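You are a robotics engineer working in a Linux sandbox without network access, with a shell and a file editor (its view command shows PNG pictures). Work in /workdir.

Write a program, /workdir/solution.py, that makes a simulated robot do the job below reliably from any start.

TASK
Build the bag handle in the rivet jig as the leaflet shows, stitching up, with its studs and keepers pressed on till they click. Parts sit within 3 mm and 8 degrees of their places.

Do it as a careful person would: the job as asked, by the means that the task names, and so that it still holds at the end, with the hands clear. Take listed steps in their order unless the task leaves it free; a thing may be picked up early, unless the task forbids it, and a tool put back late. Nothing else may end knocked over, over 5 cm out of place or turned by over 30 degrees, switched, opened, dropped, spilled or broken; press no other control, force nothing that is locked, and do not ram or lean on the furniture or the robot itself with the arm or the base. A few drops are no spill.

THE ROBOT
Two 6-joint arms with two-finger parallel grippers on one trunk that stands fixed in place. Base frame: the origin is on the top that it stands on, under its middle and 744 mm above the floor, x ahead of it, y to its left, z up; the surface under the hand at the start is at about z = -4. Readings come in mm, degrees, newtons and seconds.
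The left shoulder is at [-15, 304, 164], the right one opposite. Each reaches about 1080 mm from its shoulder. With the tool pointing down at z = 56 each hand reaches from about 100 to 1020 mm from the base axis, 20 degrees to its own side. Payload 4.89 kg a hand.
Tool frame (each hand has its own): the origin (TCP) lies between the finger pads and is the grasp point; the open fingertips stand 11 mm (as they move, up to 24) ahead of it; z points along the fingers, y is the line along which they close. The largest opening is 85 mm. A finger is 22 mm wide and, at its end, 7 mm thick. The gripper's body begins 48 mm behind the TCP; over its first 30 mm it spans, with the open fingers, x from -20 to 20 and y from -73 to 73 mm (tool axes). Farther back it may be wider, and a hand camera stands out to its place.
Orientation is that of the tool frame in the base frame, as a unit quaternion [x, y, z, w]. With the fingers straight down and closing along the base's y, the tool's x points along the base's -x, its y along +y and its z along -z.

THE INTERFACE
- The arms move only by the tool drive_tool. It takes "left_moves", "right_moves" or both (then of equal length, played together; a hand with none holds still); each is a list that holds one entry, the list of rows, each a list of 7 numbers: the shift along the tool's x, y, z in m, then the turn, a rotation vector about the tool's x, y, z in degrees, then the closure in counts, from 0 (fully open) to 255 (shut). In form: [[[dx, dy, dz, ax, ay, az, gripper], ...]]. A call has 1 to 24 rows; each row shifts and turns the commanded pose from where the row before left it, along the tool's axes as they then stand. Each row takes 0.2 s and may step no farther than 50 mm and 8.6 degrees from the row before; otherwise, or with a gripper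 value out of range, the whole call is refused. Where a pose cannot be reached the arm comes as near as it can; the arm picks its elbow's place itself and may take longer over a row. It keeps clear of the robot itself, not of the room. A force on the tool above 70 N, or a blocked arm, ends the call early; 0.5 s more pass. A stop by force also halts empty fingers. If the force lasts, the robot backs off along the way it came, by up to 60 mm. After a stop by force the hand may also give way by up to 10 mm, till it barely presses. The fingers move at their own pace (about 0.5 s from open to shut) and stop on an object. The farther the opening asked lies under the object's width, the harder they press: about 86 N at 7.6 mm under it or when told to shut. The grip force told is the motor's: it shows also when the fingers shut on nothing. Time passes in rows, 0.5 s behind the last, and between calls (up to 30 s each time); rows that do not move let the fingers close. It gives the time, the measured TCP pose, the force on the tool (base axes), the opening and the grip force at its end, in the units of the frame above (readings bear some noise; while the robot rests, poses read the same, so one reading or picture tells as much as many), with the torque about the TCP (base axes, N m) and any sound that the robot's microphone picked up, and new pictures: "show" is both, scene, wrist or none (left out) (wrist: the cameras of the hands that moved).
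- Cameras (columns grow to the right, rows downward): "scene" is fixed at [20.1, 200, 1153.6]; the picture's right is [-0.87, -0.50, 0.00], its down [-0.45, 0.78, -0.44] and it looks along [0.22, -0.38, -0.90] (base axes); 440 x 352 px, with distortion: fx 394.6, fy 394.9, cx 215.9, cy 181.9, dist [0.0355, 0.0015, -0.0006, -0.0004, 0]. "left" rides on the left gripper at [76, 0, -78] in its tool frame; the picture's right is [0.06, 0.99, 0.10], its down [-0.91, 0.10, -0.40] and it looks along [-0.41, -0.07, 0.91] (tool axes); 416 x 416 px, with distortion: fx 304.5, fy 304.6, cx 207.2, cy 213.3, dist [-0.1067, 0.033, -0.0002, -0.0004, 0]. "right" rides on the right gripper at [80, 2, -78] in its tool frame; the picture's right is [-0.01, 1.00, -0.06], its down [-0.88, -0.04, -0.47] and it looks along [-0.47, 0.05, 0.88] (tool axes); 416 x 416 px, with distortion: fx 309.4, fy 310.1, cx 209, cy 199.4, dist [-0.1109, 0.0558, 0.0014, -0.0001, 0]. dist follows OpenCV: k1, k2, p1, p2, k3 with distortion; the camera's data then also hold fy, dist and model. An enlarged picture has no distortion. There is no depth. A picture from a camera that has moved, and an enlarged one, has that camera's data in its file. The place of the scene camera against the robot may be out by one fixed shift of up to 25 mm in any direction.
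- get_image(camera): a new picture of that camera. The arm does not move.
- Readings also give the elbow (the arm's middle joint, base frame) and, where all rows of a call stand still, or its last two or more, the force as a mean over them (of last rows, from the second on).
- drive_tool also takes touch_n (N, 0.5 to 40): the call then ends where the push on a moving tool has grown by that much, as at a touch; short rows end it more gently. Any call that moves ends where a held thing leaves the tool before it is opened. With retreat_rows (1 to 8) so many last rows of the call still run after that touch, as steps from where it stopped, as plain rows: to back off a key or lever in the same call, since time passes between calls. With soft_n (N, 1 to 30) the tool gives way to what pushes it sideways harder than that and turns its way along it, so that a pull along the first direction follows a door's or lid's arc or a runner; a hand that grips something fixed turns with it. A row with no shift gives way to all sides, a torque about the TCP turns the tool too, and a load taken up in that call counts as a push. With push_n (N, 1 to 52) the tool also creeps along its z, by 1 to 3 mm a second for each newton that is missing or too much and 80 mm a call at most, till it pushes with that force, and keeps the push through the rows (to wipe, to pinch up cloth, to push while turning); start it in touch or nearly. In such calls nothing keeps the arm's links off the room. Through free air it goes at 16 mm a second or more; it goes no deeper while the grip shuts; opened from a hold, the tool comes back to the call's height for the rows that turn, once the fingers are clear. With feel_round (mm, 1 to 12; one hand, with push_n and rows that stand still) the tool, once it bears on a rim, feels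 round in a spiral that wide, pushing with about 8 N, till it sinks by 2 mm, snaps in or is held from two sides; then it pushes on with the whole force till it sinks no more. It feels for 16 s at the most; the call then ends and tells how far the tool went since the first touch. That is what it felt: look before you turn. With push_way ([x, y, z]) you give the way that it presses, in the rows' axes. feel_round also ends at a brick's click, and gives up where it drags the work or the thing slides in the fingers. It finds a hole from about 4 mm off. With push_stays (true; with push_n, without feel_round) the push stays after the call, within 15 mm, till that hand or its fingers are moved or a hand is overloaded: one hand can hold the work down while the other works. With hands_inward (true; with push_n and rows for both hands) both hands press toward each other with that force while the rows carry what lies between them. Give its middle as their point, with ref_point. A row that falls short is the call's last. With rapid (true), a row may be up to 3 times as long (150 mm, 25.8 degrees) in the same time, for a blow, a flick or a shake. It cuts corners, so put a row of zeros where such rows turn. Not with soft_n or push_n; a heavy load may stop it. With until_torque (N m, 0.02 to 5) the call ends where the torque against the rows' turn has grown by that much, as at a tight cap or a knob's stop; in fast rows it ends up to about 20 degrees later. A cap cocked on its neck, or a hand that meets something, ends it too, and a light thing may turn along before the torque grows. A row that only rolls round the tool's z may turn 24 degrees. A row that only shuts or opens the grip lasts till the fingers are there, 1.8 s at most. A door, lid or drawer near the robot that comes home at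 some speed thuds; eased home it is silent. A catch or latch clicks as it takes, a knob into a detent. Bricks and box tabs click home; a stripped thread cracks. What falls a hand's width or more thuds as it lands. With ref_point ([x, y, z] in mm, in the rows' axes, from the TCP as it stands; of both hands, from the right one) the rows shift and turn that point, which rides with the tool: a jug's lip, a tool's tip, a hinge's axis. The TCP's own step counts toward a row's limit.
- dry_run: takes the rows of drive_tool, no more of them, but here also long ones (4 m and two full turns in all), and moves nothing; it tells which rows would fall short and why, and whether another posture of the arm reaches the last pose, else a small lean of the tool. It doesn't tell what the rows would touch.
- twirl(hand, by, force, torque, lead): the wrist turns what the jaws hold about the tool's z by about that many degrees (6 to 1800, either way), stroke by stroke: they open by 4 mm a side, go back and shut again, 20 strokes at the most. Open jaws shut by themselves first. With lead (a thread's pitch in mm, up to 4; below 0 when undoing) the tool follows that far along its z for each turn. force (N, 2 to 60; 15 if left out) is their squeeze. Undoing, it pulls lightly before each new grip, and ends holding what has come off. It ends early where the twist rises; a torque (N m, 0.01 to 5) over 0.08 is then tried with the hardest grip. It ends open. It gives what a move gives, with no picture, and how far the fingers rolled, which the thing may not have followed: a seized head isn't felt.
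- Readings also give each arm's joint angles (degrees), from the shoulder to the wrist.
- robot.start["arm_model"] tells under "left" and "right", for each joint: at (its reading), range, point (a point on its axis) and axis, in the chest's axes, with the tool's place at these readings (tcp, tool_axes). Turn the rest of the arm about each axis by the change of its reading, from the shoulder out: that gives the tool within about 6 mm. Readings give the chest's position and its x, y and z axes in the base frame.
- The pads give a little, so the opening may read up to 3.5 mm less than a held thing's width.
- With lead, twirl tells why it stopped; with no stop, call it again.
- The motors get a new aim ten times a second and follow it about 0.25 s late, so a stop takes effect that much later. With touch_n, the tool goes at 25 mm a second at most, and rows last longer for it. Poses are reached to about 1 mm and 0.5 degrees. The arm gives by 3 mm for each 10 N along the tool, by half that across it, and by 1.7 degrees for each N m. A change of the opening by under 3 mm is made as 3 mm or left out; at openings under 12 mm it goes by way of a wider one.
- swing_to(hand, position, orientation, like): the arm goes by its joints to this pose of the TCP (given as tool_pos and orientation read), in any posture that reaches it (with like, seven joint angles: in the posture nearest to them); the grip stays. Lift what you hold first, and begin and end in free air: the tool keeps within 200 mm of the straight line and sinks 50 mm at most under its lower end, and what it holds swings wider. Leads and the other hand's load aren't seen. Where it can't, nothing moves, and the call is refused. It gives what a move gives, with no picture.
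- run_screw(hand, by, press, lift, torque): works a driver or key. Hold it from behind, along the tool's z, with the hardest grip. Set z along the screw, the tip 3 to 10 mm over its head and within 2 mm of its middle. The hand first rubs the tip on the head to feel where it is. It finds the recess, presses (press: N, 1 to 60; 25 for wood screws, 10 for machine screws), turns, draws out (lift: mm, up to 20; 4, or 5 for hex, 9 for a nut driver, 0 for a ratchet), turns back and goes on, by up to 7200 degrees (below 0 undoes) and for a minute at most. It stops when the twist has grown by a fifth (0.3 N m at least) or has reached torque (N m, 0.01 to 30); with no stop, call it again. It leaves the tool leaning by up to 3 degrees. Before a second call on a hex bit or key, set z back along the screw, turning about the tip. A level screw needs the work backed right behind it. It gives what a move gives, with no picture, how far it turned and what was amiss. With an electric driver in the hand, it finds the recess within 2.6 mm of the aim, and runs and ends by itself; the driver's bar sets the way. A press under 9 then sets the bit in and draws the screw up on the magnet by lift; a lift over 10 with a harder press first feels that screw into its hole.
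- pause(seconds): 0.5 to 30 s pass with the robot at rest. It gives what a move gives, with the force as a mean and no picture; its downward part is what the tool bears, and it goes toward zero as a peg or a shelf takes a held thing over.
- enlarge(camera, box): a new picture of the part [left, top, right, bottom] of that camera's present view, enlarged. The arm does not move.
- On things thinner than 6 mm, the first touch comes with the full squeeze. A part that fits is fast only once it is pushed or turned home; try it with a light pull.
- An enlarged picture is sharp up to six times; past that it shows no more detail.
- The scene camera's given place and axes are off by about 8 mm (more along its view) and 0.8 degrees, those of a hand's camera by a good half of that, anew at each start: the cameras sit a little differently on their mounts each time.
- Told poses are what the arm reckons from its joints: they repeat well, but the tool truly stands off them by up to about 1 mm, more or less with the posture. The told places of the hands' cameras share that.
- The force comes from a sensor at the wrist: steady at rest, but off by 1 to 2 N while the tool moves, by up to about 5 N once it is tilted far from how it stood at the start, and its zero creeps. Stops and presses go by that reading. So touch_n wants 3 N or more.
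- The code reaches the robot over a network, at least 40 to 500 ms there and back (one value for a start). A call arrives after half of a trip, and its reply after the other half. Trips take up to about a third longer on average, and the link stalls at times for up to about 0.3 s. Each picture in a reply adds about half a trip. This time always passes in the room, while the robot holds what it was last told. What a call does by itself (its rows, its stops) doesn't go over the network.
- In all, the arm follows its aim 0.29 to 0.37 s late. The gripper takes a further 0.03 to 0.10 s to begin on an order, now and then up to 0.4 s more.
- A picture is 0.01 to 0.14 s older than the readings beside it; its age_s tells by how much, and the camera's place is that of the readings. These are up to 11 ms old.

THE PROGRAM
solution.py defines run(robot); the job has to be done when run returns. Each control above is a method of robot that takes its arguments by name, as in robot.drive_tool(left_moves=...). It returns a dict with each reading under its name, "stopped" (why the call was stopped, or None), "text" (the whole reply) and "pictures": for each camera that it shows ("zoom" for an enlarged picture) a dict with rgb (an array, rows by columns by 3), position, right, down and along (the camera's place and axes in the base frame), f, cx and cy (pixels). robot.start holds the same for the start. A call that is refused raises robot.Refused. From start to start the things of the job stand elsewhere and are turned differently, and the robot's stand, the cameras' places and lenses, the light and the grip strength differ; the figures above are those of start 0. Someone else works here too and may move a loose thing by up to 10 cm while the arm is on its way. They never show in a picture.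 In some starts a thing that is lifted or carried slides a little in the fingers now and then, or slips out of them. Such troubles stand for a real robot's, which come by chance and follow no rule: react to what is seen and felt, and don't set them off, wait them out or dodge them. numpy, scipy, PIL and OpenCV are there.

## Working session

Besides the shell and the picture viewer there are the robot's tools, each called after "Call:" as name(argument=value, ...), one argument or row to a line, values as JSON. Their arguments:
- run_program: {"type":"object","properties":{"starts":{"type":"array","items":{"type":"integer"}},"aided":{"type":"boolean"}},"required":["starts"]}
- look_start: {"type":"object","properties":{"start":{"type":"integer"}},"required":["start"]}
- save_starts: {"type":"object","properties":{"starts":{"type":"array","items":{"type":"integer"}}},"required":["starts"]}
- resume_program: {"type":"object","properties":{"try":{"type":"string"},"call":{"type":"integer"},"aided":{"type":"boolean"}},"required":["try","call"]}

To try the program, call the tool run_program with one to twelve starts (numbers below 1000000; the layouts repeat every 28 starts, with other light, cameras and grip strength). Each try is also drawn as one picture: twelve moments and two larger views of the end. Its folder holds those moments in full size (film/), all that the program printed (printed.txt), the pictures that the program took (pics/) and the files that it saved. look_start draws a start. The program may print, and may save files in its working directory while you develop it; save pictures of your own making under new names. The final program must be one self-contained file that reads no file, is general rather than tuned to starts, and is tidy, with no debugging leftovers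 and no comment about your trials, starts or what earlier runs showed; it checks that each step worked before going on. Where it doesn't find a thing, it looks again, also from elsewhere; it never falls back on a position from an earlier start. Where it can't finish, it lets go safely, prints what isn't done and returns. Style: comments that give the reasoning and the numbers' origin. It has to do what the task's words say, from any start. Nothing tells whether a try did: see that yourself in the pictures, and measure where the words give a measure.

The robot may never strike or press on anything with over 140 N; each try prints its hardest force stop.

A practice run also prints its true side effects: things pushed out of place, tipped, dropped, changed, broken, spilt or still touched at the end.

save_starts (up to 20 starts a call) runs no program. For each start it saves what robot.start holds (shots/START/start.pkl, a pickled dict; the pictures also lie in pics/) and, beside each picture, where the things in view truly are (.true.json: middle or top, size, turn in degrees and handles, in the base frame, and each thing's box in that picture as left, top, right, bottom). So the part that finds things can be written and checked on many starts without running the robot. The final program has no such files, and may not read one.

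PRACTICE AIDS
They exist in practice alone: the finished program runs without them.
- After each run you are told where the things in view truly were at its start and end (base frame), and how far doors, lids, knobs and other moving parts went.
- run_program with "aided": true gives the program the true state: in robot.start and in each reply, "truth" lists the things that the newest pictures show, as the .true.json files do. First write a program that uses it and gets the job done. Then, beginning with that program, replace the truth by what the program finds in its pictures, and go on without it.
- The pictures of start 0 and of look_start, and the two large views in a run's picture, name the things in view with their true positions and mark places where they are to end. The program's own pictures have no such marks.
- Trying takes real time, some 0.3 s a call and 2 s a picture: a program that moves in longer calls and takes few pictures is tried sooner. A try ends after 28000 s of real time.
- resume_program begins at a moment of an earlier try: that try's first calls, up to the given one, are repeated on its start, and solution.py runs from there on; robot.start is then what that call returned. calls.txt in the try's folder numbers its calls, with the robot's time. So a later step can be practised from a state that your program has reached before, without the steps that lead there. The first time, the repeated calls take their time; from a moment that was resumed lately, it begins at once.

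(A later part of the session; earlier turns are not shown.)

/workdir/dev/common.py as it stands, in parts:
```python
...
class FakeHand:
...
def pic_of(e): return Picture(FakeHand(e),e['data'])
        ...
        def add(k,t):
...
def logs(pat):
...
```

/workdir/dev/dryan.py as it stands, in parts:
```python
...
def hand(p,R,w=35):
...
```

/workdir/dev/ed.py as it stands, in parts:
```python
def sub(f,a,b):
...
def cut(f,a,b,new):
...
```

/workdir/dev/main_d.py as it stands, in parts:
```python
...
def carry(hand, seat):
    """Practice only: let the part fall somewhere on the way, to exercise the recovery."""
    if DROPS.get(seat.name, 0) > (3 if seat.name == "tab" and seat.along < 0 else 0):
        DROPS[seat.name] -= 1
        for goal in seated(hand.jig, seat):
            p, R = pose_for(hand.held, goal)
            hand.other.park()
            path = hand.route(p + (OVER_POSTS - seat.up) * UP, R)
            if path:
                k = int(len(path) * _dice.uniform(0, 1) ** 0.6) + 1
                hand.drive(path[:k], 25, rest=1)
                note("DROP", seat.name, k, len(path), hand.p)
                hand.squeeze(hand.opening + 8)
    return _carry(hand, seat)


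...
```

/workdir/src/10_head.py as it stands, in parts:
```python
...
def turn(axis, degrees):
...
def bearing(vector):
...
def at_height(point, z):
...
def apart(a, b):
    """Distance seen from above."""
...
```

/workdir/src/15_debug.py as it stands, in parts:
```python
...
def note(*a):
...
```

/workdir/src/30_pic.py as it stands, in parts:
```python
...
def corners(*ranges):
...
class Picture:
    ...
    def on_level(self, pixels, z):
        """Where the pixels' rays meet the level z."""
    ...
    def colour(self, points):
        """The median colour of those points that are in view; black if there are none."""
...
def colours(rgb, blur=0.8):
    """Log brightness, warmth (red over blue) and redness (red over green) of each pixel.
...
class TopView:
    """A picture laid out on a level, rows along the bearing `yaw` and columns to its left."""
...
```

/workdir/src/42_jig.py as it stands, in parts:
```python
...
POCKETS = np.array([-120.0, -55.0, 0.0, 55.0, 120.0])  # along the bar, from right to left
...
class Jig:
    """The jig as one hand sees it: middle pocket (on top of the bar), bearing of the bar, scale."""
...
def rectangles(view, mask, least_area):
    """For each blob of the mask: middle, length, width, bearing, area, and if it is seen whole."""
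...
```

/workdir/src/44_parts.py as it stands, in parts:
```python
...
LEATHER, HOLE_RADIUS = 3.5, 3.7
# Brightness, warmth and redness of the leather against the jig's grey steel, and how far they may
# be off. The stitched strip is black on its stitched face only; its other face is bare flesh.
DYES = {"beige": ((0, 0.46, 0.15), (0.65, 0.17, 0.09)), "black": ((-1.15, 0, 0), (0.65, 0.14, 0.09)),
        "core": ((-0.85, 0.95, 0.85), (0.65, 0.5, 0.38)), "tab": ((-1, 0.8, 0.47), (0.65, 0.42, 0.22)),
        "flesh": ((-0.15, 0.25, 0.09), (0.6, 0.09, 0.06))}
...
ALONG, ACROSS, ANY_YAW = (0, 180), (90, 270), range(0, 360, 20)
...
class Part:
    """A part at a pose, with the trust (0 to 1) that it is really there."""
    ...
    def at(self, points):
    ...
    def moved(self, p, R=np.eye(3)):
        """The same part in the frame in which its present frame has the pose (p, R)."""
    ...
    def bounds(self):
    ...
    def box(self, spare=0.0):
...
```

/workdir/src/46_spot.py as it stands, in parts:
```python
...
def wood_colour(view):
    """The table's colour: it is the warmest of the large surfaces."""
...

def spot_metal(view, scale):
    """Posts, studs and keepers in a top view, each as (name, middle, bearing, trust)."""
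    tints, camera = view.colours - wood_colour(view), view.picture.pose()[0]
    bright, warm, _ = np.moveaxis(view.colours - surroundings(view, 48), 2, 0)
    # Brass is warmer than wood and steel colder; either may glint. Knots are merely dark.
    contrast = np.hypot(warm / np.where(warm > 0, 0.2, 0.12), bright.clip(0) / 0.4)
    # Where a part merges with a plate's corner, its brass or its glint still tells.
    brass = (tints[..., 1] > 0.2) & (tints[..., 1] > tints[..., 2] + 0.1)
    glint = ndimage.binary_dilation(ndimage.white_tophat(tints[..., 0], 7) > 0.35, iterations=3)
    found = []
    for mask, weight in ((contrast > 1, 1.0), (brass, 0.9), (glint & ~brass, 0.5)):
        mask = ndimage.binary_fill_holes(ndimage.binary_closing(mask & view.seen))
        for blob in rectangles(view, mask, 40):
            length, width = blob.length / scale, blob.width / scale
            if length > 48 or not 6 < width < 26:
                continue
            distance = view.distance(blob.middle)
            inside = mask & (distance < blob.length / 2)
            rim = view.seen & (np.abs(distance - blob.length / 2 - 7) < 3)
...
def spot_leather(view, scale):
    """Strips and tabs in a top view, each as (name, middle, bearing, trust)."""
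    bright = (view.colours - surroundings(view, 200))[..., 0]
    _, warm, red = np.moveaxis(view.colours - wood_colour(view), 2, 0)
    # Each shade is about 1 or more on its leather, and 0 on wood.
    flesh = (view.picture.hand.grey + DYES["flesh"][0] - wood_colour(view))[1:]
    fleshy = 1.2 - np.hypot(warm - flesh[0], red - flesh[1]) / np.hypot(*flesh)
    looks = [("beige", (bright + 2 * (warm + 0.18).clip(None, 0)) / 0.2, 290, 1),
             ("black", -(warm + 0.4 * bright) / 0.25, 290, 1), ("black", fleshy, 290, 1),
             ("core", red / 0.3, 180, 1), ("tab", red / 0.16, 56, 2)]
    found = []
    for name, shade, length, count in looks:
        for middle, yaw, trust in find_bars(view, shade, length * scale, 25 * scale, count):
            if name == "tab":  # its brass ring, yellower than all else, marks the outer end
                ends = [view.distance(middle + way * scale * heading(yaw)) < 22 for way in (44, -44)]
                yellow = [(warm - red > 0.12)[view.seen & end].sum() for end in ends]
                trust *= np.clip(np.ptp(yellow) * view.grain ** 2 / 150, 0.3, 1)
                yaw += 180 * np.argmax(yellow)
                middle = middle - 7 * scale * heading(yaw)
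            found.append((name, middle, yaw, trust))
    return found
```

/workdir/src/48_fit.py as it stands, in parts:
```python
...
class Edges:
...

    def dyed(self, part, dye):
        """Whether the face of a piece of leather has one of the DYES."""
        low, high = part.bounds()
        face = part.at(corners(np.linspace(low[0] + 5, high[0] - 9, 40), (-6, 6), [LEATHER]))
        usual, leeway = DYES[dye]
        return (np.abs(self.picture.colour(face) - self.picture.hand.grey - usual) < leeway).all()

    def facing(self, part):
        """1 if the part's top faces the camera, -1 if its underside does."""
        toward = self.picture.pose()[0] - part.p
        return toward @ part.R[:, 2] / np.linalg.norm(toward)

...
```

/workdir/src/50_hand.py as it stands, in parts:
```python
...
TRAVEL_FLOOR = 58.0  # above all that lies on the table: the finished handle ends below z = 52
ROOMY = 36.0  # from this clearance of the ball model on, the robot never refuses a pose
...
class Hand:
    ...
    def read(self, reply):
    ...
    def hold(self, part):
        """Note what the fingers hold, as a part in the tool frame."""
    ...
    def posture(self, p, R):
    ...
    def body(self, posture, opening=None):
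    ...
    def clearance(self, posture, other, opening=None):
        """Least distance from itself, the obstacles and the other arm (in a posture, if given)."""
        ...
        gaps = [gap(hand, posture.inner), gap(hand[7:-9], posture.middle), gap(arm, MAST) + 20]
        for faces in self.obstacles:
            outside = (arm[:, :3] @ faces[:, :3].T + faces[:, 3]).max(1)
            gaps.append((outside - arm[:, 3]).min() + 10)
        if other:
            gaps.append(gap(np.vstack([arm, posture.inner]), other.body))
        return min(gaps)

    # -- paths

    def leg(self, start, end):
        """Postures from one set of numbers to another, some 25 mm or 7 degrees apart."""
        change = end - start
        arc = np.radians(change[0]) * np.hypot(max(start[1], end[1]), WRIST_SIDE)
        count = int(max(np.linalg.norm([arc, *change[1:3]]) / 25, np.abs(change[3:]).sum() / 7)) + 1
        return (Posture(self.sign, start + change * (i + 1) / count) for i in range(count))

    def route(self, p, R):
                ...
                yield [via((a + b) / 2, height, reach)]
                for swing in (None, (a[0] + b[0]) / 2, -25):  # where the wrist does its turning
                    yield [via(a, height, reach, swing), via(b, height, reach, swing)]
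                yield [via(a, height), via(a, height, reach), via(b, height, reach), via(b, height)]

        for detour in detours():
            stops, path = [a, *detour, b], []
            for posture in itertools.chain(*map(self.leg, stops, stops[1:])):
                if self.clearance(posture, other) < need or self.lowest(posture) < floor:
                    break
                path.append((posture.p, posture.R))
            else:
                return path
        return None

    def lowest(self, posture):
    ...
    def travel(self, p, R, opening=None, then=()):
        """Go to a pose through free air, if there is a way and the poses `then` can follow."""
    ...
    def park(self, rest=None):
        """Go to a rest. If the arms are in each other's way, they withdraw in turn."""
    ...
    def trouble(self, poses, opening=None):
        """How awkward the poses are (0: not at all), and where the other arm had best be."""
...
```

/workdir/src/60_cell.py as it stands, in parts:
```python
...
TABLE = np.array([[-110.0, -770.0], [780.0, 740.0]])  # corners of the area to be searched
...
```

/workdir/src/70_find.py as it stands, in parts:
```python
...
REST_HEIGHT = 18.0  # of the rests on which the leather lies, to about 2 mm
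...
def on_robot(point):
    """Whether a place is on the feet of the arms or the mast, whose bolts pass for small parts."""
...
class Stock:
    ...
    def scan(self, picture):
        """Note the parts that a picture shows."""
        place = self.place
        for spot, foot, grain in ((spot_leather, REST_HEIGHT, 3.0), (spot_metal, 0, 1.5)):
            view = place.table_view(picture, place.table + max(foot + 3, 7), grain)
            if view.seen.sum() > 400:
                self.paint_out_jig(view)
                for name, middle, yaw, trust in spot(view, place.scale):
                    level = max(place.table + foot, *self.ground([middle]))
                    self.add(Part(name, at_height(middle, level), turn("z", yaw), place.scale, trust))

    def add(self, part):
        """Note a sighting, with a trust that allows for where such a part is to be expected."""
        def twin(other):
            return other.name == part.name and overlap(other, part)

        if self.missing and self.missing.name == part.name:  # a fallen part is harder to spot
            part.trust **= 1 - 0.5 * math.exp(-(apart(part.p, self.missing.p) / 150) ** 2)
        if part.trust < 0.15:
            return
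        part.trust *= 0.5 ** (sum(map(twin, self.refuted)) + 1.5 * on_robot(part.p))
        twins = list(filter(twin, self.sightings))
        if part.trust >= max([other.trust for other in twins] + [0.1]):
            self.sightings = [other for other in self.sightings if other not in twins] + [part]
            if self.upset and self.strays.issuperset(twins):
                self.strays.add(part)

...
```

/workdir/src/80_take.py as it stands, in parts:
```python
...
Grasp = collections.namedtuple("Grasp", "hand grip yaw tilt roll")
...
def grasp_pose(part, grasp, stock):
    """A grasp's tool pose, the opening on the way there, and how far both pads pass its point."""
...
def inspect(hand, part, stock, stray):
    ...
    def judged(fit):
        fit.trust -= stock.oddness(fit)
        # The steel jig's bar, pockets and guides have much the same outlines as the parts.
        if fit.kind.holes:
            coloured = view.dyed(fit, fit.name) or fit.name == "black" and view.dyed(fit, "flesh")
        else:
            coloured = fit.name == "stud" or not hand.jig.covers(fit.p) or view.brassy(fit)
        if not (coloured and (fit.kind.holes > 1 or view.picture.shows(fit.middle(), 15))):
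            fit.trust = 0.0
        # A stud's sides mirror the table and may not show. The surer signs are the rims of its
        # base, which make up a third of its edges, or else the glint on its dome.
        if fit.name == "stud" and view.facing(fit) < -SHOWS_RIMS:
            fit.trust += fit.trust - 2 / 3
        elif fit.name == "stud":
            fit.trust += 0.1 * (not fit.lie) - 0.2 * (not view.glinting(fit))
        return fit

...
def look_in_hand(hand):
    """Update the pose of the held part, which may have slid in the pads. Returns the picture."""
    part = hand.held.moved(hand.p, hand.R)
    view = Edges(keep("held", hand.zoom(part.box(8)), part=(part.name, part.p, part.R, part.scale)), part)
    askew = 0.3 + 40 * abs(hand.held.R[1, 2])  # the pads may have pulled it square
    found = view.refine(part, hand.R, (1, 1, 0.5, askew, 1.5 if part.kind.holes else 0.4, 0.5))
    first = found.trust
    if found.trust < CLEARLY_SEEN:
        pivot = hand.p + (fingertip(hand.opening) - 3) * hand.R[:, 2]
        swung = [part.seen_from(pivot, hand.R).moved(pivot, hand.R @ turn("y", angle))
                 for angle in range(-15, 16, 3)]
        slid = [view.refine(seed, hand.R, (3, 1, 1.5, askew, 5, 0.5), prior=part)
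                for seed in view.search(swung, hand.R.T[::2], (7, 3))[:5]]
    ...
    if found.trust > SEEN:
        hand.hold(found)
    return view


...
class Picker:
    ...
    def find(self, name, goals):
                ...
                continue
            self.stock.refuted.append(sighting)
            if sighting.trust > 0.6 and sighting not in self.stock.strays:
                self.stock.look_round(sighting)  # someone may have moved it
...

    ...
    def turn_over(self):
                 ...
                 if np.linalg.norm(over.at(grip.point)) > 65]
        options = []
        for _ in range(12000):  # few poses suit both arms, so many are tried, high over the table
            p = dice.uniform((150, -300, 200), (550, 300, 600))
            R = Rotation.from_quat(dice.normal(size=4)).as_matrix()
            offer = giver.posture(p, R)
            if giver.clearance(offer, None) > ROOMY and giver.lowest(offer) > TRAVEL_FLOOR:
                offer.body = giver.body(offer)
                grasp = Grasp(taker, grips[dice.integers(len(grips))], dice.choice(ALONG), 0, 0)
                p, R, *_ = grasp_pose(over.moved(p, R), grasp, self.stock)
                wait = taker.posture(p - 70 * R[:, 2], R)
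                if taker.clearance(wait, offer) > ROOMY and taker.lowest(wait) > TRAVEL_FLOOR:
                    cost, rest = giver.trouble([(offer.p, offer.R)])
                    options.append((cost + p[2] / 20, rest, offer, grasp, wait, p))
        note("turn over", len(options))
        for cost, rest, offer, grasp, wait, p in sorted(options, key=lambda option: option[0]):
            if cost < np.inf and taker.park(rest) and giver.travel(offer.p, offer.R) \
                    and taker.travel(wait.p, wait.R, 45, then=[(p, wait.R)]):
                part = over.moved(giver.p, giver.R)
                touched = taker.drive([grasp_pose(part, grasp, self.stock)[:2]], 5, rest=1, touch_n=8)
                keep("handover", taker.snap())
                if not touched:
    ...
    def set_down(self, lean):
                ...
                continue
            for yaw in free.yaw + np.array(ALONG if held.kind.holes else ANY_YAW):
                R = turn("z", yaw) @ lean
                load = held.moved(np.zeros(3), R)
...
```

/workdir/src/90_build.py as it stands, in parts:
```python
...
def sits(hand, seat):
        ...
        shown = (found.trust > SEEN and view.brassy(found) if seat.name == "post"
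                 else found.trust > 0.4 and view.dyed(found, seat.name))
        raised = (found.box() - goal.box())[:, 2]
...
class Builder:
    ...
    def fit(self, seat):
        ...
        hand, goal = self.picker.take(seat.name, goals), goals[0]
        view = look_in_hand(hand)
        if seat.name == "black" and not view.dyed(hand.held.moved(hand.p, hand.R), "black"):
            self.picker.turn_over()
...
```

View /workdir/out/a.png

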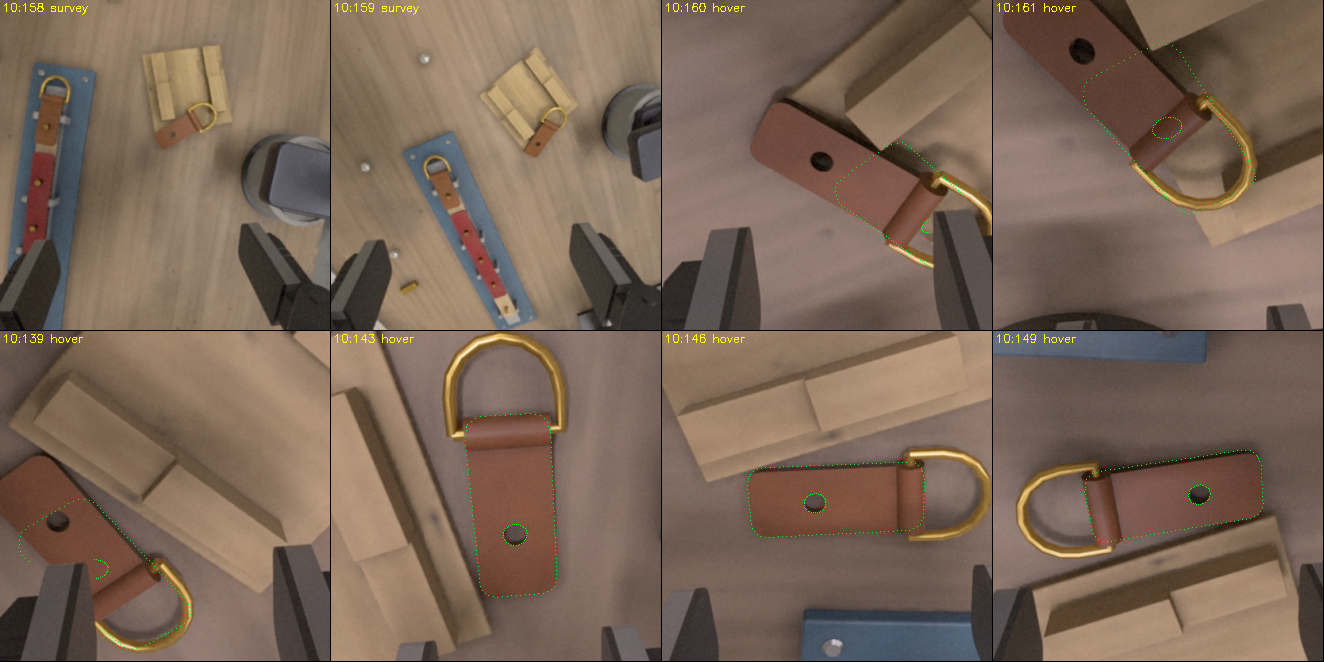

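```bash
cd /workdir && python3 - <<'E'
exec(open('dev/ed.py').read())
# dye test as a plain function
cut('48_fit.py','    def dyed(self, part, dye):','    def facing(','')
sub('46_spot.py','''def spot_metal(view, scale):''','''def dyed(picture, part, dye):
    """Whether the face of a piece of leather has one of the DYES."""
    low, high = part.bounds()
    face = part.at(corners(np.linspace(low[0] + 5, high[0] - 9, 40), (-6, 6), [LEATHER]))
    usual, leeway = DYES[dye]
    return (np.abs(picture.colour(face) - picture.hand.grey - usual) < leeway).all()


def spot_metal(view, scale):''')
sub('80_take.py','coloured = view.dyed(fit, fit.name) or fit.name == "black" and view.dyed(fit, "flesh")','''coloured = (dyed(view.picture, fit, fit.name)
                        or fit.name == "black" and dyed(view.picture, fit, "flesh"))''')
sub('90_build.py','view.dyed(found, seat.name)','dyed(view.picture, found, seat.name)')
sub('90_build.py','''        view = look_in_hand(hand)
        if seat.name == "black" and not view.dyed(hand.held.moved(hand.p, hand.R), "black"):''','''        picture = look_in_hand(hand)
        if seat.name == "black" and not dyed(picture, hand.held.moved(hand.p, hand.R), "black"):''')
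sub('80_take.py','''        hand.hold(found)
    return view
''','''        hand.hold(found)
    return view.picture
''')
cut('46_spot.py','    flesh = (view.picture','    found = []\n    for name, shade','''    looks = [("beige", (bright + 2 * (warm + 0.18).clip(None, 0)) / 0.2, 290, 1),
             ("black", -(warm + 0.4 * bright) / 0.25, 290, 1),
             ("core", red / 0.3, 180, 1), ("tab", red / 0.16, 56, 2)]
''')
sub('46_spot.py','''            found.append((name, middle, yaw, trust))
    return found
''','''            found.append((name, middle, yaw, trust))
    return found


def spot_overturned(view, scale):
    """The stitched strip lying on its face. It then looks like wood, but for its dark holes."""
    dark = ndimage.black_tophat(view.colours[..., 0], int(16 / view.grain)) * view.seen
    holes = [blob.middle for blob in rectangles(view, dark > 0.35, 15) if blob.length < 14]
    found = []
    for middle, end in itertools.permutations(holes, 2):
        if abs(apart(middle, end) / scale - POCKETS[4]) < 8:
            row = middle + np.outer(POCKETS / POCKETS[4], end - middle)
            count = (cdist(row, holes).min(1) < 3).sum()
            strip = Part("black", middle, turn("z", bearing(end - middle)), scale)
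            if count > 2 and dyed(view.picture, strip, "flesh"):
                found.append(("black", middle, strip.yaw, 0.3 * (count - 2)))
    return found
''')
sub('70_find.py','''        for spot, foot, grain in ((spot_leather, REST_HEIGHT, 3.0), (spot_metal, 0, 1.5)):
''','''        spotters = [(spot_leather, REST_HEIGHT, 3.0), (spot_metal, 0, 1.5)]
        for spot, foot, grain in spotters + [(spot_overturned, 0, 1.5)] * self.upset:
''')
sub('70_find.py','''        part.trust *= 0.5 ** (sum(map(twin, self.refuted)) + 1.5 * on_robot(part.p))
''','''        near = max(np.ptp(part.box(), axis=0).max() / 3, 20)
        let_downs = sum(twin(other) and apart(other.p, part.p) < near for other in self.refuted)
        part.trust *= 0.5 ** (let_downs + 1.5 * on_robot(part.p))
''')
sub('80_take.py','''            self.stock.refuted.append(sighting)
''','''            if sighting.trust < 1:  # it was not merely expected there: something looks like it
                self.stock.refuted.append(sighting)
''')
sub('80_take.py','''            for yaw in free.yaw + np.array(ALONG if held.kind.holes else ANY_YAW):
''','''            # Laid the other way round, a tab would be tipped off its rest by its ring.
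            for yaw in np.add(free.yaw, {0: ANY_YAW, 1: [0]}.get(held.kind.holes, ALONG)):
''')
cut('80_take.py','        options = []\n        for _ in range(12000)','                part = over.moved(giver.p, giver.R)','''        options = []
        for _ in range(12000):  # few poses suit both arms, so many are tried, high over the table
            p = dice.uniform((150, -300, 200), (550, 300, 600))
            R = Rotation.from_quat(dice.normal(size=4)).as_matrix()
            offer, after = giver.posture(p, R), giver.posture(p - 90 * R[:, 2], R)
            if giver.at_ease(offer, None) and giver.at_ease(after, None):
                offer.body = giver.body(offer)
                grasp = Grasp(taker, grips[dice.integers(len(grips))], dice.choice(ALONG), 0, 0)
                p, R, *_ = grasp_pose(over.moved(p, R), grasp, self.stock)
                wait = taker.posture(p - 70 * R[:, 2], R)
                if taker.at_ease(wait, offer) and taker.at_ease(taker.posture(p, R), None):
                    cost, rest = giver.trouble([(offer.p, offer.R)])
                    cost += p[2] / 20 + sum(abs(arm.numbers[4] - 90) for arm in (offer, wait)) / 5
                    options.append((cost, rest, offer, after, grasp, wait, p))
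        note("turn over", len(options))
        for cost, rest, offer, after, grasp, wait, p in sorted(options, key=lambda option: option[0]):
            if cost < np.inf and taker.park(rest) \\
                    and giver.travel(offer.p, offer.R, then=[(after.p, after.R)]) \\
                    and taker.travel(wait.p, wait.R, 45, then=[(p, wait.R)]):
''')
sub('50_hand.py','''    # -- paths
''','''    def at_ease(self, posture, other):
        return self.clearance(posture, other) > ROOMY and self.lowest(posture) > TRAVEL_FLOOR

    # -- paths
''')
sub('50_hand.py','''                if self.clearance(posture, other) < need or self.lowest(posture) < floor:
                    break
''','''                leaving_limit = not (start.valid or posture.valid) and len(path) < 4
                if self.lowest(posture) < floor \\
                        or self.clearance(posture, other) < need and not leaving_limit:
                    break
''')
E
cat > dev/ov1.py <<'E'
exec(open('/workdir/dev/common.py').read())
for run,log in logs(sys.argv[1]):
    n=0
    for i,e in enumerate(log):
        if e['tag']!='survey': continue
        P=pic_of(e); jig=Jig(e['jig']); z=jig.table+7
        frame = P.on_level(corners(*[(0, 416)] * 2), z)[:, :2].clip(*TABLE); low, high = frame.min(0), frame.max(0)
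        v=TopView(P, at_height((low + high) / 2, z), (high - low) / 2 + 10, 1.5)
        t=time.time(); f=spot_overturned(v,jig.scale); n+=1
        if f: b=max(f,key=lambda x:x[3]); print(run,i,b[1],round(b[2]),round(b[3],1),len(f),round(time.time()-t,2))
    print(run,n)
E
python3 dev/ov1.py '03[78]*'
```

```text
037_start13 35 [351.81 342.62   4.81] -155 0.9 2 0.02
037_start13 36 [354.5  343.63   4.81] -155 0.9 2 0.02
037_start13 15
037_start16 18
038_start10 105 [307.86 393.5    1.39] -174 0.6 2 0.01
038_start10 189 [619.29 -55.55   1.39] 89 0.3 1 0.01
038_start10 209 [302.38 397.33   1.39] 5 0.3 1 0.01
038_start10 94
038_start13 55 [371.58 153.34   4.77] -123 0.9 2 0.02
038_start13 56 [369.48 153.13   4.77] -123 0.9 2 0.02
038_start13 11
038_start16 170 [ 647.69 -134.42    7.11] -135 0.3 1 0.02
038_start16 67
038_start9 38
```

```bash
cd /workdir && cat > dev/ov2.py <<'E'
exec(open('/workdir/dev/common.py').read())
def dyed(picture, part, dye):
    low, high = part.bounds()
    face = part.at(corners(np.linspace(low[0] + 5, high[0] - 9, 40), (-6, 6), [LEATHER]))
    C.append(picture.colour(face) - picture.hand.grey); return True
for run,log in logs(sys.argv[1]):
    for i,e in enumerate(log):
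        if e['tag'] not in('survey',): continue
        P=pic_of(e); jig=Jig(e['jig']); z=jig.table+7
        frame = P.on_level(corners(*[(0, 416)] * 2), z)[:, :2].clip(*TABLE); low, high = frame.min(0), frame.max(0)
        v=TopView(P, at_height((low + high) / 2, z), (high - low) / 2 + 10, 1.5)
        C=[]; f=spot_overturned(v,jig.scale)
        seen=[]
        for b,c in zip(f,C):
            if b[3]>.5 and not any(apart(b[1],s)<10 for s in seen): seen.append(b[1]); print(run,i,e['hand'][0],b[1][:2].round(),round(b[2]),round(b[3],1),c,'wood',wood_colour(v)-P.hand.grey)
E
python3 dev/ov2.py '03[78]*16' | head -40;  python3 dev/ov2.py '038*9' | head
```

```text
037_start16 26 r [267. 231.] -161 0.9 [0.28 0.51 0.2 ] wood [-0.16  0.42  0.17]
037_start16 28 r [264. 234.] -161 0.9 [0.29 0.51 0.2 ] wood [-0.05  0.4   0.17]
037_start16 31 l [253. 287.] -167 0.6 [-0.78  0.11  0.14] wood [-0.45  0.46  0.27]
037_start16 36 r [265. 235.] -161 0.9 [0.29 0.52 0.2 ] wood [-0.07  0.39  0.16]
037_start16 37 r [267. 238.] -160 0.6 [0.14 0.56 0.21] wood [-0.14  0.4   0.17]
037_start16 45 r [292. -75.] -81 0.6 [0.2  0.54 0.21] wood [-0.12  0.41  0.17]
037_start16 46 r [287. -73.] -81 0.6 [0.24 0.5  0.2 ] wood [-0.23  0.42  0.17]
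037_start16 57 l [265. 234.] -161 0.9 [-0.46  0.42  0.27] wood [-0.4   0.44  0.26]
038_start16 26 r [264. 237.] -161 0.9 [0.27 0.51 0.2 ] wood [-0.07  0.4   0.17]
038_start16 27 l [251. 285.] -169 0.9 [-0.86  0.12  0.14] wood [-0.41  0.44  0.26]
038_start16 27 l [261. 224.] -161 0.9 [-0.01  0.55  0.29] wood [-0.41  0.44  0.26]
038_start16 30 l [254. 287.] 10 0.6 [-0.82  0.12  0.14] wood [-0.44  0.46  0.27]
038_start16 71 l [427. 153.] -112 0.9 [-0.08  0.6   0.31] wood [-0.36  0.43  0.26]
038_start16 72 l [235. 358.] -181 0.6 [-0.68  0.78  0.83] wood [-0.34  0.45  0.26]
038_start16 81 r [ 360. -206.] -105 0.6 [0.11 0.56 0.21] wood [-0.21  0.4   0.17]
038_start16 82 r [ 360. -204.] -105 0.6 [0.16 0.53 0.2 ] wood [-0.25  0.42  0.17]
038_start16 127 r [ 363. -324.] -216 0.9 [-0.26  0.38  0.18] wood [-0.23  0.41  0.17]
038_start16 128 r [ 365. -325.] -215 0.6 [-0.12  0.37  0.17] wood [-0.13  0.41  0.17]
038_start16 130 r [ 365. -323.] -38 0.6 [-0.09  0.37  0.17] wood [-0.21  0.4   0.17]
038_start16 141 r [ 366. -324.] -217 0.6 [-0.08  0.37  0.17] wood [-0.16  0.41  0.17]
038_start16 156 r [ 365. -324.] -217 0.6 [-0.23  0.38  0.18] wood [-0.26  0.4   0.17]
038_start16 161 r [299. -83.] -262 0.6 [-0.84  1.18  1.  ] wood [0.05 0.39 0.16]
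038_start16 170 r [ 363. -325.] -216 0.6 [-0.16  0.38  0.18] wood [-0.17  0.39  0.17]
038_start16 174 r [ 365. -323.] -38 0.6 [-0.11  0.37  0.17] wood [-0.23  0.4   0.17]
038_start9 25 l [494. 265.] -180 0.6 [-1.14  0.03  0.09] wood [-0.34  0.43  0.29]
038_start9 25 l [498. 324.] -176 0.6 [-0.15  0.38  0.21] wood [-0.34  0.43  0.29]
038_start9 27 l [488. 262.] -180 0.9 [-0.97  0.04  0.1 ] wood [-0.33  0.43  0.29]
038_start9 27 l [493. 320.] -175 0.6 [0.03 0.35 0.2 ] wood [-0.33  0.43  0.29]
038_start9 54 l [430.  85.] -118 0.9 [-0.01  0.36  0.21] wood [-0.33  0.42  0.28]
038_start9 55 l [430.  87.] -118 0.9 [0.05 0.36 0.21] wood [-0.22  0.42  0.28]
038_start9 65 l [371.  82.] -92 0.9 [-0.11  0.37  0.21] wood [-0.4   0.42  0.29]
038_start9 66 l [283.  44.] -103 0.6 [-0.03 -0.02  0.08] wood [-0.58  0.44  0.29]
038_start9 66 l [372.  82.] -92 0.6 [-0.25  0.39  0.21] wood [-0.58  0.44  0.29]
038_start9 74 l [432.  83.] -119 0.6 [-0.06  0.36  0.21] wood [-0.37  0.41  0.28]
```

```bash
cd /workdir && cat > dev/col2.py <<'E'
exec(open('/workdir/dev/common.py').read())
rows=[]
for run,log in logs('0[23]*'):
    grey={}
    for h in ('left','right'):
        cal=[e for e in log if e['tag']=='calib' and e['hand']==h]
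        later=[e for e in log if e['hand']==h and e['tag'] in('survey','hover','held','check')]
        if not cal or not later: continue
        jig=Jig(later[0]['jig']); bar=jig.at(corners(range(-160,160),(-9,9),[0]))
        cs=[]
        for e in cal:
            P=pic_of(dict(e,error=later[0]['error'])); cs.append(P.colour(bar))
        grey[h]=np.median(cs,0)
    for i,e in enumerate(log):
        if e['tag'] in('hover','held','check') and 'fit' in e and e['hand'] in grey and e['fit'][0] in('beige','black','core','tab') and e['fit'][4]>.6:
            part=Part(*e['fit']); P=pic_of(e); low,high=part.bounds()
            face = part.at(corners(np.linspace(low[0] + 5, high[0] - 9, 40), (-6, 6), [LEATHER]))
            rows.append((run,i,e['tag'],e['hand'],part.name,P.colour(face)-grey[e['hand']]))
pickle.dump(rows,open('/workdir/out/dyes.pkl','wb'))
E
python3 dev/col2.py; cat > dev/col3.py <<'E'
import pickle,numpy as np,re,collections
np.set_printoptions(precision=2,suppress=True,linewidth=200)
rows=pickle.load(open('/workdir/out/dyes.pkl','rb'))
for n in('beige','black','core','tab'):
    for tag in('hover','held','check'):
        A=np.array([r[5] for r in rows if r[4]==n and r[2]==tag and r[0]<'036'])
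        print(n,tag,len(A),'min',A.min(0),'max',A.max(0),'mean',A.mean(0),'sd',A.std(0))
for r in rows:
    if r[4]=='black' and r[5][0]>-.65: print(r)
E
python3 dev/col3.py
```

```text
beige hover 41 min [-0.42  0.35  0.11] max [0.36 0.54 0.19] mean [0.06 0.44 0.15] sd [0.16 0.05 0.02]
beige held 77 min [-0.56  0.34  0.12] max [0.28 0.55 0.2 ] mean [-0.07  0.43  0.15] sd [0.16 0.05 0.02]
beige check 38 min [-0.17  0.34  0.11] max [0.36 0.53 0.19] mean [0.07 0.42 0.15] sd [0.13 0.05 0.02]
black hover 48 min [-1.46 -0.04 -0.01] max [-0.67  0.01  0.01] mean [-1.09 -0.02 -0.  ] sd [0.14 0.01 0.01]
black held 77 min [-1.53 -0.08 -0.04] max [-0.84  0.01  0.01] mean [-1.2  -0.02 -0.  ] sd [0.16 0.02 0.01]
black check 37 min [-1.26 -0.07 -0.03] max [-0.76  0.05  0.02] mean [-1.01 -0.03 -0.  ] sd [0.12 0.02 0.01]
core hover 49 min [-1.16  0.64  0.55] max [-0.34  1.3   1.04] mean [-0.79  0.9   0.81] sd [0.16 0.15 0.12]
core held 89 min [-1.31  0.57  0.55] max [-0.63  1.27  1.12] mean [-0.98  0.89  0.81] sd [0.14 0.16 0.13]
core check 38 min [-1.02  0.66  0.58] max [-0.59  1.23  1.03] mean [-0.82  0.9   0.83] sd [0.11 0.14 0.11]
tab hover 92 min [-1.32  0.53  0.31] max [-0.39  1.06  0.61] mean [-0.99  0.82  0.46] sd [0.19 0.13 0.06]
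tab held 150 min [-1.68  0.3   0.22] max [-0.47  1.13  0.63] mean [-1.03  0.68  0.4 ] sd [0.25 0.15 0.07]
tab check 71 min [-1.22  0.47  0.31] max [-0.58  1.03  0.61] mean [-0.92  0.76  0.44] sd [0.14 0.14 0.06]
('036_start13', 57, 'hover', 'left', 'black', array([-0.17,  0.25,  0.09], dtype=float32))
('037_start13', 37, 'hover', 'left', 'black', array([-0.19,  0.25,  0.09], dtype=float32))
('037_start13', 38, 'held', 'left', 'black', array([-0.36,  0.26,  0.09], dtype=float32))
('037_start16', 59, 'hover', 'left', 'black', array([-0.24,  0.29,  0.11], dtype=float32))
('037_start16', 60, 'held', 'left', 'black', array([-0.35,  0.28,  0.11], dtype=float32))
('038_start13', 57, 'hover', 'left', 'black', array([-0.12,  0.25,  0.09], dtype=float32))
('038_start13', 58, 'hover', 'left', 'black', array([-0.11,  0.25,  0.09], dtype=float32))
('038_start13', 59, 'held', 'left', 'black', array([-0.41,  0.26,  0.09], dtype=float32))
('038_start9', 160, 'hover', 'right', 'black', array([-0.43,  0.22,  0.11], dtype=float32))
('038_start9', 161, 'hover', 'right', 'black', array([-0.45,  0.22,  0.11], dtype=float32))
('038_start9', 162, 'hover', 'right', 'black', array([-0.52,  0.22,  0.11], dtype=float32))
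```

```bash
cd /workdir && python3 - <<'E'
exec(open('dev/ed.py').read())
cut('44_parts.py','# Brightness, warmth and redness of the leather','RING =','''# The least and most brightness, warmth and redness of the leather in a close-up, against the jig's
# grey steel. The stitched strip is black on its stitched face only; its other face is bare flesh.
DYES = {"beige": ((-0.8, 0.24, 0.03), (1, 0.75, 0.3)), "core": ((-2, 0.4, 0.42), (0, 2, 2)),
        "black": ((-3, -0.2, -0.12), (-0.5, 0.13, 0.12)), "tab": ((-2, 0.3, 0.22), (-0.1, 1.5, 0.8)),
        "flesh": ((-0.9, 0.13, 0), (0.3, 0.35, 0.2))}
''')
cut('46_spot.py','def dyed(','def spot_metal','''def face_colour(picture, part):
    """The colour of a piece of leather, between its holes and its stitching."""
    low, high = part.bounds()
    lanes = corners(np.linspace(low[0] + 5, high[0] - 9, 40), (-6, 6), [LEATHER])
    return picture.colour(part.at(lanes))


def dyed(picture, part, dye):
    """Whether a close-up shows the leather to have one of the DYES."""
    colour, (least, most) = face_colour(picture, part) - picture.hand.grey, DYES[dye]
    return (colour > least).all() and (colour < most).all()


''')
sub('46_spot.py','''if count > 2 and dyed(view.picture, strip, "flesh"):''','''if count > 2 and np.abs(face_colour(view.picture, strip) - wood_colour(view)).max() < 0.27:''')
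E
python3 dev/ov1.py '03[678]*'
```

```text
036_start10 25 [312.98 464.32   1.  ] -172 0.9 2 0.04
036_start10 64 [292.44 -47.27   1.  ] -268 0.3 2 0.05
036_start10 67 [364.79 145.9    1.  ] -264 0.9 2 0.03
036_start10 71 [364.91 145.13   1.  ] -263 0.9 2 0.03
036_start10 72 [365.36 146.16   1.  ] -263 0.9 2 0.04
036_start10 80 [365.2  146.98   1.  ] -264 0.9 2 0.03
036_start10 83 [365.9  147.37   1.  ] -263 0.9 2 0.04
036_start10 89 [313.04 207.28   1.  ] -87 0.3 1 0.03
036_start10 93 [365.75 146.97   1.  ] -263 0.9 2 0.02
036_start10 109 [257.12 408.77   1.  ] -13 0.3 1 0.01
036_start10 117 [365.45 147.52   1.  ] -264 0.6 1 0.01
036_start10 139 [335.17 184.49   1.  ] -252 0.9 3 0.04
036_start10 33
036_start13 24 [393.1  295.07   3.91] -165 0.6 1 0.02
036_start13 30 [378.23 402.12   4.83] -58 0.3 1 0.03
036_start13 55 [359.76 134.08   4.83] -117 0.9 2 0.04
036_start13 56 [359.37 134.7    4.83] -117 0.9 3 0.05
036_start13 59 [359.82 134.2    3.91] -118 0.9 2 0.04
036_start13 60 [358.7  134.78   3.91] -117 0.9 2 0.04
036_start13 84 [390.31 296.12   4.83] 15 0.9 2 0.03
036_start13 95 [439.29 293.86   4.83] -182 0.3 1 0.04
036_start13 109 [395.26 299.91   4.83] -165 0.3 1 0.01
036_start13 113 [392.33 292.16   4.83] -165 0.9 2 0.03
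036_start13 119 [392.41 293.84   4.83] -165 0.3 1 0.02
036_start13 40
036_start16 68 [489.15 316.57   6.61] -196 0.9 2 0.03
036_start16 15
036_start9 56 [373.06  95.87  -1.19] -110 0.9 3 0.05
036_start9 78 [413.37 338.78  -1.19] -184 0.3 1 0.03
036_start9 178 [313.71 211.43  -1.19] -102 0.3 1 0.03
036_start9 55
037_start13 24 [389.42 291.59   3.82] -165 0.9 2 0.04
037_start13 25 [338.63 271.86   4.81] -238 0.3 1 0.04
037_start13 35 [351.81 342.62   4.81] -155 0.9 2 0.04
037_start13 36 [354.5  343.63   4.81] -155 0.9 2 0.04
037_start13 15
037_start16 57 [264.68 234.31   6.69] -161 0.9 2 0.03
037_start16 18
038_start10 25 [313.26 464.46   1.39] -172 0.9 2 0.03
038_start10 86 [ 426.16 -127.77    0.82] -123 0.9 2 0.04
038_start10 179 [284.29 -52.37   0.82] -266 0.3 1 0.02
038_start10 189 [619.29 -55.55   1.39] 89 0.3 1 0.02
038_start10 198 [278.61 -45.64   0.82] -265 0.3 1 0.03
038_start10 94
038_start13 24 [393.32 294.22   3.82] -165 0.6 1 0.02
038_start13 55 [371.58 153.34   4.77] -123 0.9 2 0.05
038_start13 56 [369.48 153.13   4.77] -123 0.9 3 0.06
038_start13 11
038_start16 127 [ 363.46 -324.16    7.11] -216 0.9 2 0.03
038_start16 128 [ 364.97 -324.92    7.11] -215 0.6 1 0.02
038_start16 130 [ 365.16 -323.2     7.11] -38 0.6 1 0.02
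038_start16 141 [ 366.19 -323.72    7.11] -217 0.6 1 0.02
038_start16 151 [ 364.11 -323.01    7.11] -37 0.3 1 0.02
038_start16 156 [ 365.07 -324.23    7.11] -217 0.6 2 0.03
038_start16 164 [ 365.08 -325.24    7.11] -217 0.3 1 0.02
038_start16 170 [ 363.44 -324.92    7.11] -216 0.6 2 0.03
038_start16 174 [ 364.74 -322.89    7.11] -38 0.6 1 0.02
038_start16 67
038_start9 25 [498.05 323.61  -1.19] -176 0.6 1 0.03
038_start9 95 [291.36  32.81  -1.19] -103 0.6 1 0.02
038_start9 100 [286.17  33.53  -1.19] 78 0.9 1 0.02
038_start9 158 [ 427.15 -339.91   -2.08] -180 0.6 2 0.03
038_start9 159 [ 427.34 -341.97   -2.08] 1 0.6 1 0.02
038_start9 170 [319.89 225.57  -1.19] -103 0.3 1 0.02
038_start9 171 [321.07 214.78  -1.19] -101 0.3 1 0.02
038_start9 38
```

```bash
cd /workdir && python3 - <<'E'
exec(open('dev/ed.py').read())
sub('46_spot.py','''            if count > 2 and np.abs(face_colour(view.picture, strip) - wood_colour(view)).max() < 0.27:
''','''            # The beige strip has the same holes, but is brighter than the wood by 0.2 or more.
            if count > 2 and (face_colour(view.picture, strip) - wood_colour(view)).max() < 0.17:
''')
sub('70_find.py','''        for spot, foot, grain in spotters + [(spot_overturned, 0, 1.5)] * self.upset:
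''','''        if self.missing and self.missing.name == "black":
            spotters.append((spot_overturned, 0, 1.5))
        for spot, foot, grain in spotters:
''')
E
sed -i 's/^DROPS = .*/DROPS = dict(tab=4, core=2, beige=1, black=3)/; s/(3 if seat.name == "tab"/(2 if seat.name == "tab"/' dev/main_d.py; dev/mk.sh dev/main_d.py
```

```text
(no output)
```

Call:
run_program(
  starts=[10,13,16,4],
)

```text
start 10: the program ran to its end; ended at 1917 s after 965 calls; force stops 0; side effects: none; picture: runs/039_start10/film.png
truly, at the start (base frame, mm): beige lining strip middle [310.0, 463.0, 12.0], turned -172.0 degrees; red core strip middle [302.0, 521.0, 12.0], turned 0.0 degrees; stitched black top strip middle [307.0, 398.0, 12.0], turned 3.0 degrees; brown ring tab middle [106.0, -92.0, 13.0], turned -66.0 degrees; brass rivet post middle [353.0, 229.0, 2.0], turned -72.0 degrees; brass keeper middle [413.0, 142.0, -1.0], turned -77.0 degrees; silver dome stud middle [381.0, -67.0, 0.0], turned 93.0 degrees; silver dome stud middle [535.0, -240.0, 0.0], turned 63.0 degrees; silver dome stud middle [405.0, 74.0, 0.0], turned 103.0 degrees; leaflet middle [609.0, 124.0, 132.0], turned -81.0 degrees
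truly, at the end (base frame, mm): beige lining strip middle [280.0, 113.0, 16.0], turned -87.0 degrees; red core strip middle [280.0, 113.0, 19.0], turned -87.0 degrees; stitched black top strip middle [279.0, 113.0, 22.0], turned 93.0 degrees; brown ring tab middle [271.0, 242.0, 19.0], turned 99.0 degrees; brown ring tab middle [287.0, -15.0, 19.0], turned -85.0 degrees; brass rivet post middle [273.0, 224.0, 20.0], turned 173.0 degrees; brass rivet post middle [283.0, 63.0, 20.0], turned 43.0 degrees; brass rivet post middle [286.0, 3.0, 20.0], turned -96.0 degrees; brass rivet post middle [277.0, 164.0, 20.0], turned -112.0 degrees; brass rivet post middle [280.0, 113.0, 20.0], turned 128.0 degrees; brass keeper middle [414.0, 141.0, -1.0], turned -75.0 degrees; silver dome stud middle [355.0, -271.0, 0.0], turned 20.0 degrees; silver dome stud middle [381.0, -67.0, 0.0], turned 93.0 degrees; silver dome stud middle [535.0, -240.0, 0.0], turned 63.0 degrees; silver dome stud middle [405.0, 74.0, 0.0], turned 103.0 degrees; silver dome stud middle [286.0, 3.0, 30.0], turned 177.0 degrees
Trying again: the rivet post is not seen in its seat.
Trying again: the beige strip slipped out of the fingers.
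Trying again: the core strip slipped out of the fingers.
Trying again: the ring tab slipped out of the fingers.
Trying again: the ring tab slipped out of the fingers.
Trying again: the ring tab slipped out of the fingers.
Trying again: the ring tab slipped out of the fingers.
Trying again: the ring tab slipped out of the fingers.
Trying again: the ring tab could not be got between the fingers.
Trying again: the ring tab could not be got between the fingers.
Trying again: the ring tab could not be got between the fingers.
Trying again: the ring tab slipped out of the fingers.
Trying again: the ring tab slipped out of the fingers.
Trying again: the stitched strip slipped out of the fingers.
Trying again: the stitched strip slipped out of the fingers.
Trying again: the stitched strip lay with its stitching down.
Trying again: the stitched strip slipped out of the fingers.
built 1848

start 13: the program ran to its end; ended at 958 s after 534 calls; force stops 0; side effects: none; picture: runs/039_start13/film.png
truly, at the start (base frame, mm): stitched black top strip middle [354.0, 342.0, 16.0], turned 25.0 degrees; red core strip middle [323.0, 394.0, 16.0], turned 22.0 degrees; beige lining strip middle [387.0, 289.0, 16.0], turned -165.0 degrees; brown ring tab middle [241.0, -317.0, 16.0], turned -83.0 degrees; brown ring tab middle [303.0, -325.0, 16.0], turned -98.0 degrees; brass rivet post middle [458.0, -362.0, 6.0], turned -72.0 degrees; brass keeper middle [550.0, -408.0, 2.0], turned 115.0 degrees; brass keeper middle [376.0, -215.0, 2.0], turned 11.0 degrees; silver dome stud middle [476.0, -170.0, 3.0], turned -115.0 degrees; silver dome stud middle [347.0, 85.0, 3.0], turned -96.0 degrees; silver dome stud middle [359.0, -375.0, 3.0], turned 38.0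 degrees; silver dome stud middle [227.0, -433.0, 3.0], turned 180.0 degrees; leaflet middle [614.0, -11.0, 130.0], turned -90.0 degrees; tab rest middle [273.0, -309.0, 5.0], turned -83.0 degrees
truly, at the end (base frame, mm): stitched black top strip middle [251.0, -7.0, 19.0], turned 92.0 degrees; red core strip middle [252.0, -7.0, 22.0], turned 92.0 degrees; beige lining strip middle [251.0, -6.0, 26.0], turned -88.0 degrees; brown ring tab middle [246.0, 125.0, 22.0], turned 92.0 degrees; brown ring tab middle [257.0, -138.0, 22.0], turned -85.0 degrees; brass rivet post middle [251.0, -7.0, 24.0], turned -62.0 degrees; brass rivet post middle [256.0, -120.0, 24.0], turned 59.0 degrees; brass keeper middle [550.0, -408.0, 2.0], turned 115.0 degrees; brass keeper middle [376.0, -215.0, 2.0], turned 11.0 degrees; silver dome stud middle [476.0, -170.0, 3.0], turned -115.0 degrees; silver dome stud middle [256.0, -120.0, 34.0], turned -125.0 degrees; silver dome stud middle [359.0, -375.0, 3.0], turned 38.0 degrees; silver dome stud middle [227.0, -433.0, 3.0], turned 180.0 degrees; leather rest middle [354.0, 344.0, 6.0], turned -58.0 degrees; tab rest middle [274.0, -309.0, 5.0], turned -83.0 degrees
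Trying again: the core strip slipped out of the fingers.
Trying again: the ring tab slipped out of the fingers.
Trying again: the ring tab slipped out of the fingers.
Trying again: the ring tab slipped out of the fingers.
Trying again: the beige strip slipped out of the fingers.
built 897

start 16: the program ran to its end; ended at 1517 s after 883 calls; force stops 0; side effects: none; picture: runs/039_start16/film.png
truly, at the start (base frame, mm): beige lining strip middle [266.0, 231.0, 19.0], turned -161.0 degrees; red core strip middle [240.0, 359.0, 19.0], turned 1.0 degrees; stitched black top strip middle [257.0, 290.0, 19.0], turned 11.0 degrees; brown ring tab middle [267.0, -406.0, 18.0], turned -93.0 degrees; brown ring tab middle [326.0, -423.0, 18.0], turned -93.0 degrees; brass rivet post middle [362.0, -321.0, 9.0], turned -165.0 degrees; brass rivet post middle [387.0, -510.0, 9.0], turned 120.0 degrees; brass rivet post middle [233.0, -498.0, 9.0], turned -114.0 degrees; brass rivet post middle [156.0, -349.0, 9.0], turned 113.0 degrees; brass rivet post middle [133.0, -248.0, 9.0], turned -148.0 degrees; brass keeper middle [372.0, -264.0, 5.0], turned 15.0 degrees; brass keeper middle [422.0, -15.0, 5.0], turned 28.0 degrees; silver dome stud middle [431.0, -130.0, 6.0], turned -167.0 degrees; silver dome stud middle [424.0, -299.0, 6.0], turned -152.0 degrees; silver dome stud middle [617.0, -414.0, 6.0], turned 15.0 degrees; silver dome stud middle [456.0, -175.0, 6.0], turned 34.0 degrees
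truly, at the end (base frame, mm): beige lining strip middle [290.0, -81.0, 24.0], turned 99.0 degrees; red core strip middle [290.0, -81.0, 28.0], turned 99.0 degrees; stitched black top strip middle [291.0, -82.0, 31.0], turned -81.0 degrees; brown ring tab middle [313.0, -226.0, 28.0], turned -81.0 degrees; brown ring tab middle [268.0, 63.0, 28.0], turned 99.0 degrees; brass rivet post middle [299.0, -138.0, 29.0], turned -126.0 degrees; brass rivet post middle [310.0, -204.0, 29.0], turned -69.0 degrees; brass rivet post middle [281.0, -25.0, 29.0], turned -76.0 degrees; brass rivet post middle [271.0, 42.0, 29.0], turned 135.0 degrees; brass rivet post middle [290.0, -81.0, 29.0], turned -130.0 degrees; brass keeper middle [372.0, -264.0, 5.0], turned 15.0 degrees; brass keeper middle [422.0, -15.0, 5.0], turned 28.0 degrees; silver dome stud middle [431.0, -130.0, 6.0], turned -167.0 degrees; silver dome stud middle [422.0, -301.0, 6.0], turned -153.0 degrees; silver dome stud middle [617.0, -414.0, 6.0], turned 15.0 degrees; silver dome stud middle [310.0, -204.0, 40.0], turned 20.0 degrees
Trying again: the beige strip slipped out of the fingers.
Trying again: the core strip slipped out of the fingers.
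Trying again: the core strip slipped out of the fingers.
Trying again: the ring tab slipped out of the fingers.
Trying again: the ring tab slipped out of the fingers.
Trying again: the ring tab was not gripped as planned.
Trying again: the ring tab was not gripped as planned.
Trying again: the ring tab slipped out of the fingers.
Trying again: the ring tab slipped out of the fingers.
Trying again: the stitched strip slipped out of the fingers.
Trying again: the stitched strip could not be got between the fingers.
Trying again: the stitched strip lay with its stitching down.
Trying again: the stitched strip slipped out of the fingers.
Trying again: the stitched strip lay with its stitching down.
Trying again: the stitched strip slipped out of the fingers.
built 1488

start 4: the program ran to its end; ended at 1307 s after 761 calls; force stops 0; side effects: none; picture: runs/039_start4/film.png
truly, at the start (base frame, mm): beige lining strip middle [370.0, 411.0, 19.0], turned -1.0 degrees; red core strip middle [370.0, 467.0, 19.0], turned -175.0 degrees; stitched black top strip middle [362.0, 345.0, 19.0], turned 173.0 degrees; brown ring tab middle [205.0, -223.0, 19.0], turned -108.0 degrees; brown ring tab middle [265.0, -243.0, 19.0], turned -108.0 degrees; brass rivet post middle [171.0, 9.0, 9.0], turned 17.0 degrees; brass keeper middle [441.0, -20.0, 5.0], turned -132.0 degrees; silver dome stud middle [164.0, -77.0, 6.0], turned -76.0 degrees; silver dome stud middle [442.0, 214.0, 6.0], turned 57.0 degrees; silver dome stud middle [421.0, -207.0, 6.0], turned -132.0 degrees; leaflet middle [622.0, -63.0, 143.0], turned -94.0 degrees; leather rest middle [366.0, 406.0, 9.0], turned -92.0 degrees
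truly, at the end (base frame, mm): beige lining strip middle [274.0, 55.0, 23.0], turned -98.0 degrees; red core strip middle [274.0, 55.0, 27.0], turned -98.0 degrees; stitched black top strip middle [274.0, 55.0, 30.0], turned 82.0 degrees; brown ring tab middle [254.0, -81.0, 27.0], turned -100.0 degrees; brown ring tab middle [293.0, 191.0, 27.0], turned 87.0 degrees; brass rivet post middle [274.0, 54.0, 28.0], turned 29.0 degrees; brass rivet post middle [282.0, 108.0, 28.0], turned 59.0 degrees; brass rivet post middle [291.0, 172.0, 28.0], turned 1.0 degrees; brass rivet post middle [257.0, -62.0, 28.0], turned -99.0 degrees; brass rivet post middle [267.0, 1.0, 28.0], turned -41.0 degrees; brass keeper middle [391.0, 12.0, 5.0], turned -121.0 degrees; brass keeper middle [128.0, 0.0, 5.0], turned -106.0 degrees; silver dome stud middle [257.0, -62.0, 38.0], turned 20.0 degrees; silver dome stud middle [336.0, -237.0, 6.0], turned -71.0 degrees; silver dome stud middle [164.0, -77.0, 6.0], turned -76.0 degrees; silver dome stud middle [442.0, 214.0, 6.0], turned 57.0 degrees
Trying again: the beige strip slipped out of the fingers.
Trying again: the beige strip could not be got between the fingers.
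Trying again: the core strip slipped out of the fingers.
Trying again: the ring tab slipped out of the fingers.
Trying again: the ring tab slipped out of the fingers.
Trying again: the ring tab slipped out of the fingers.
Trying again: the stitched strip slipped out of the fingers.
Trying again: the stitched strip slipped out of the fingers.
Trying again: the stitched strip lay with its stitching down.
Trying again: the stitched strip slipped out of the fingers.
built 1244
```

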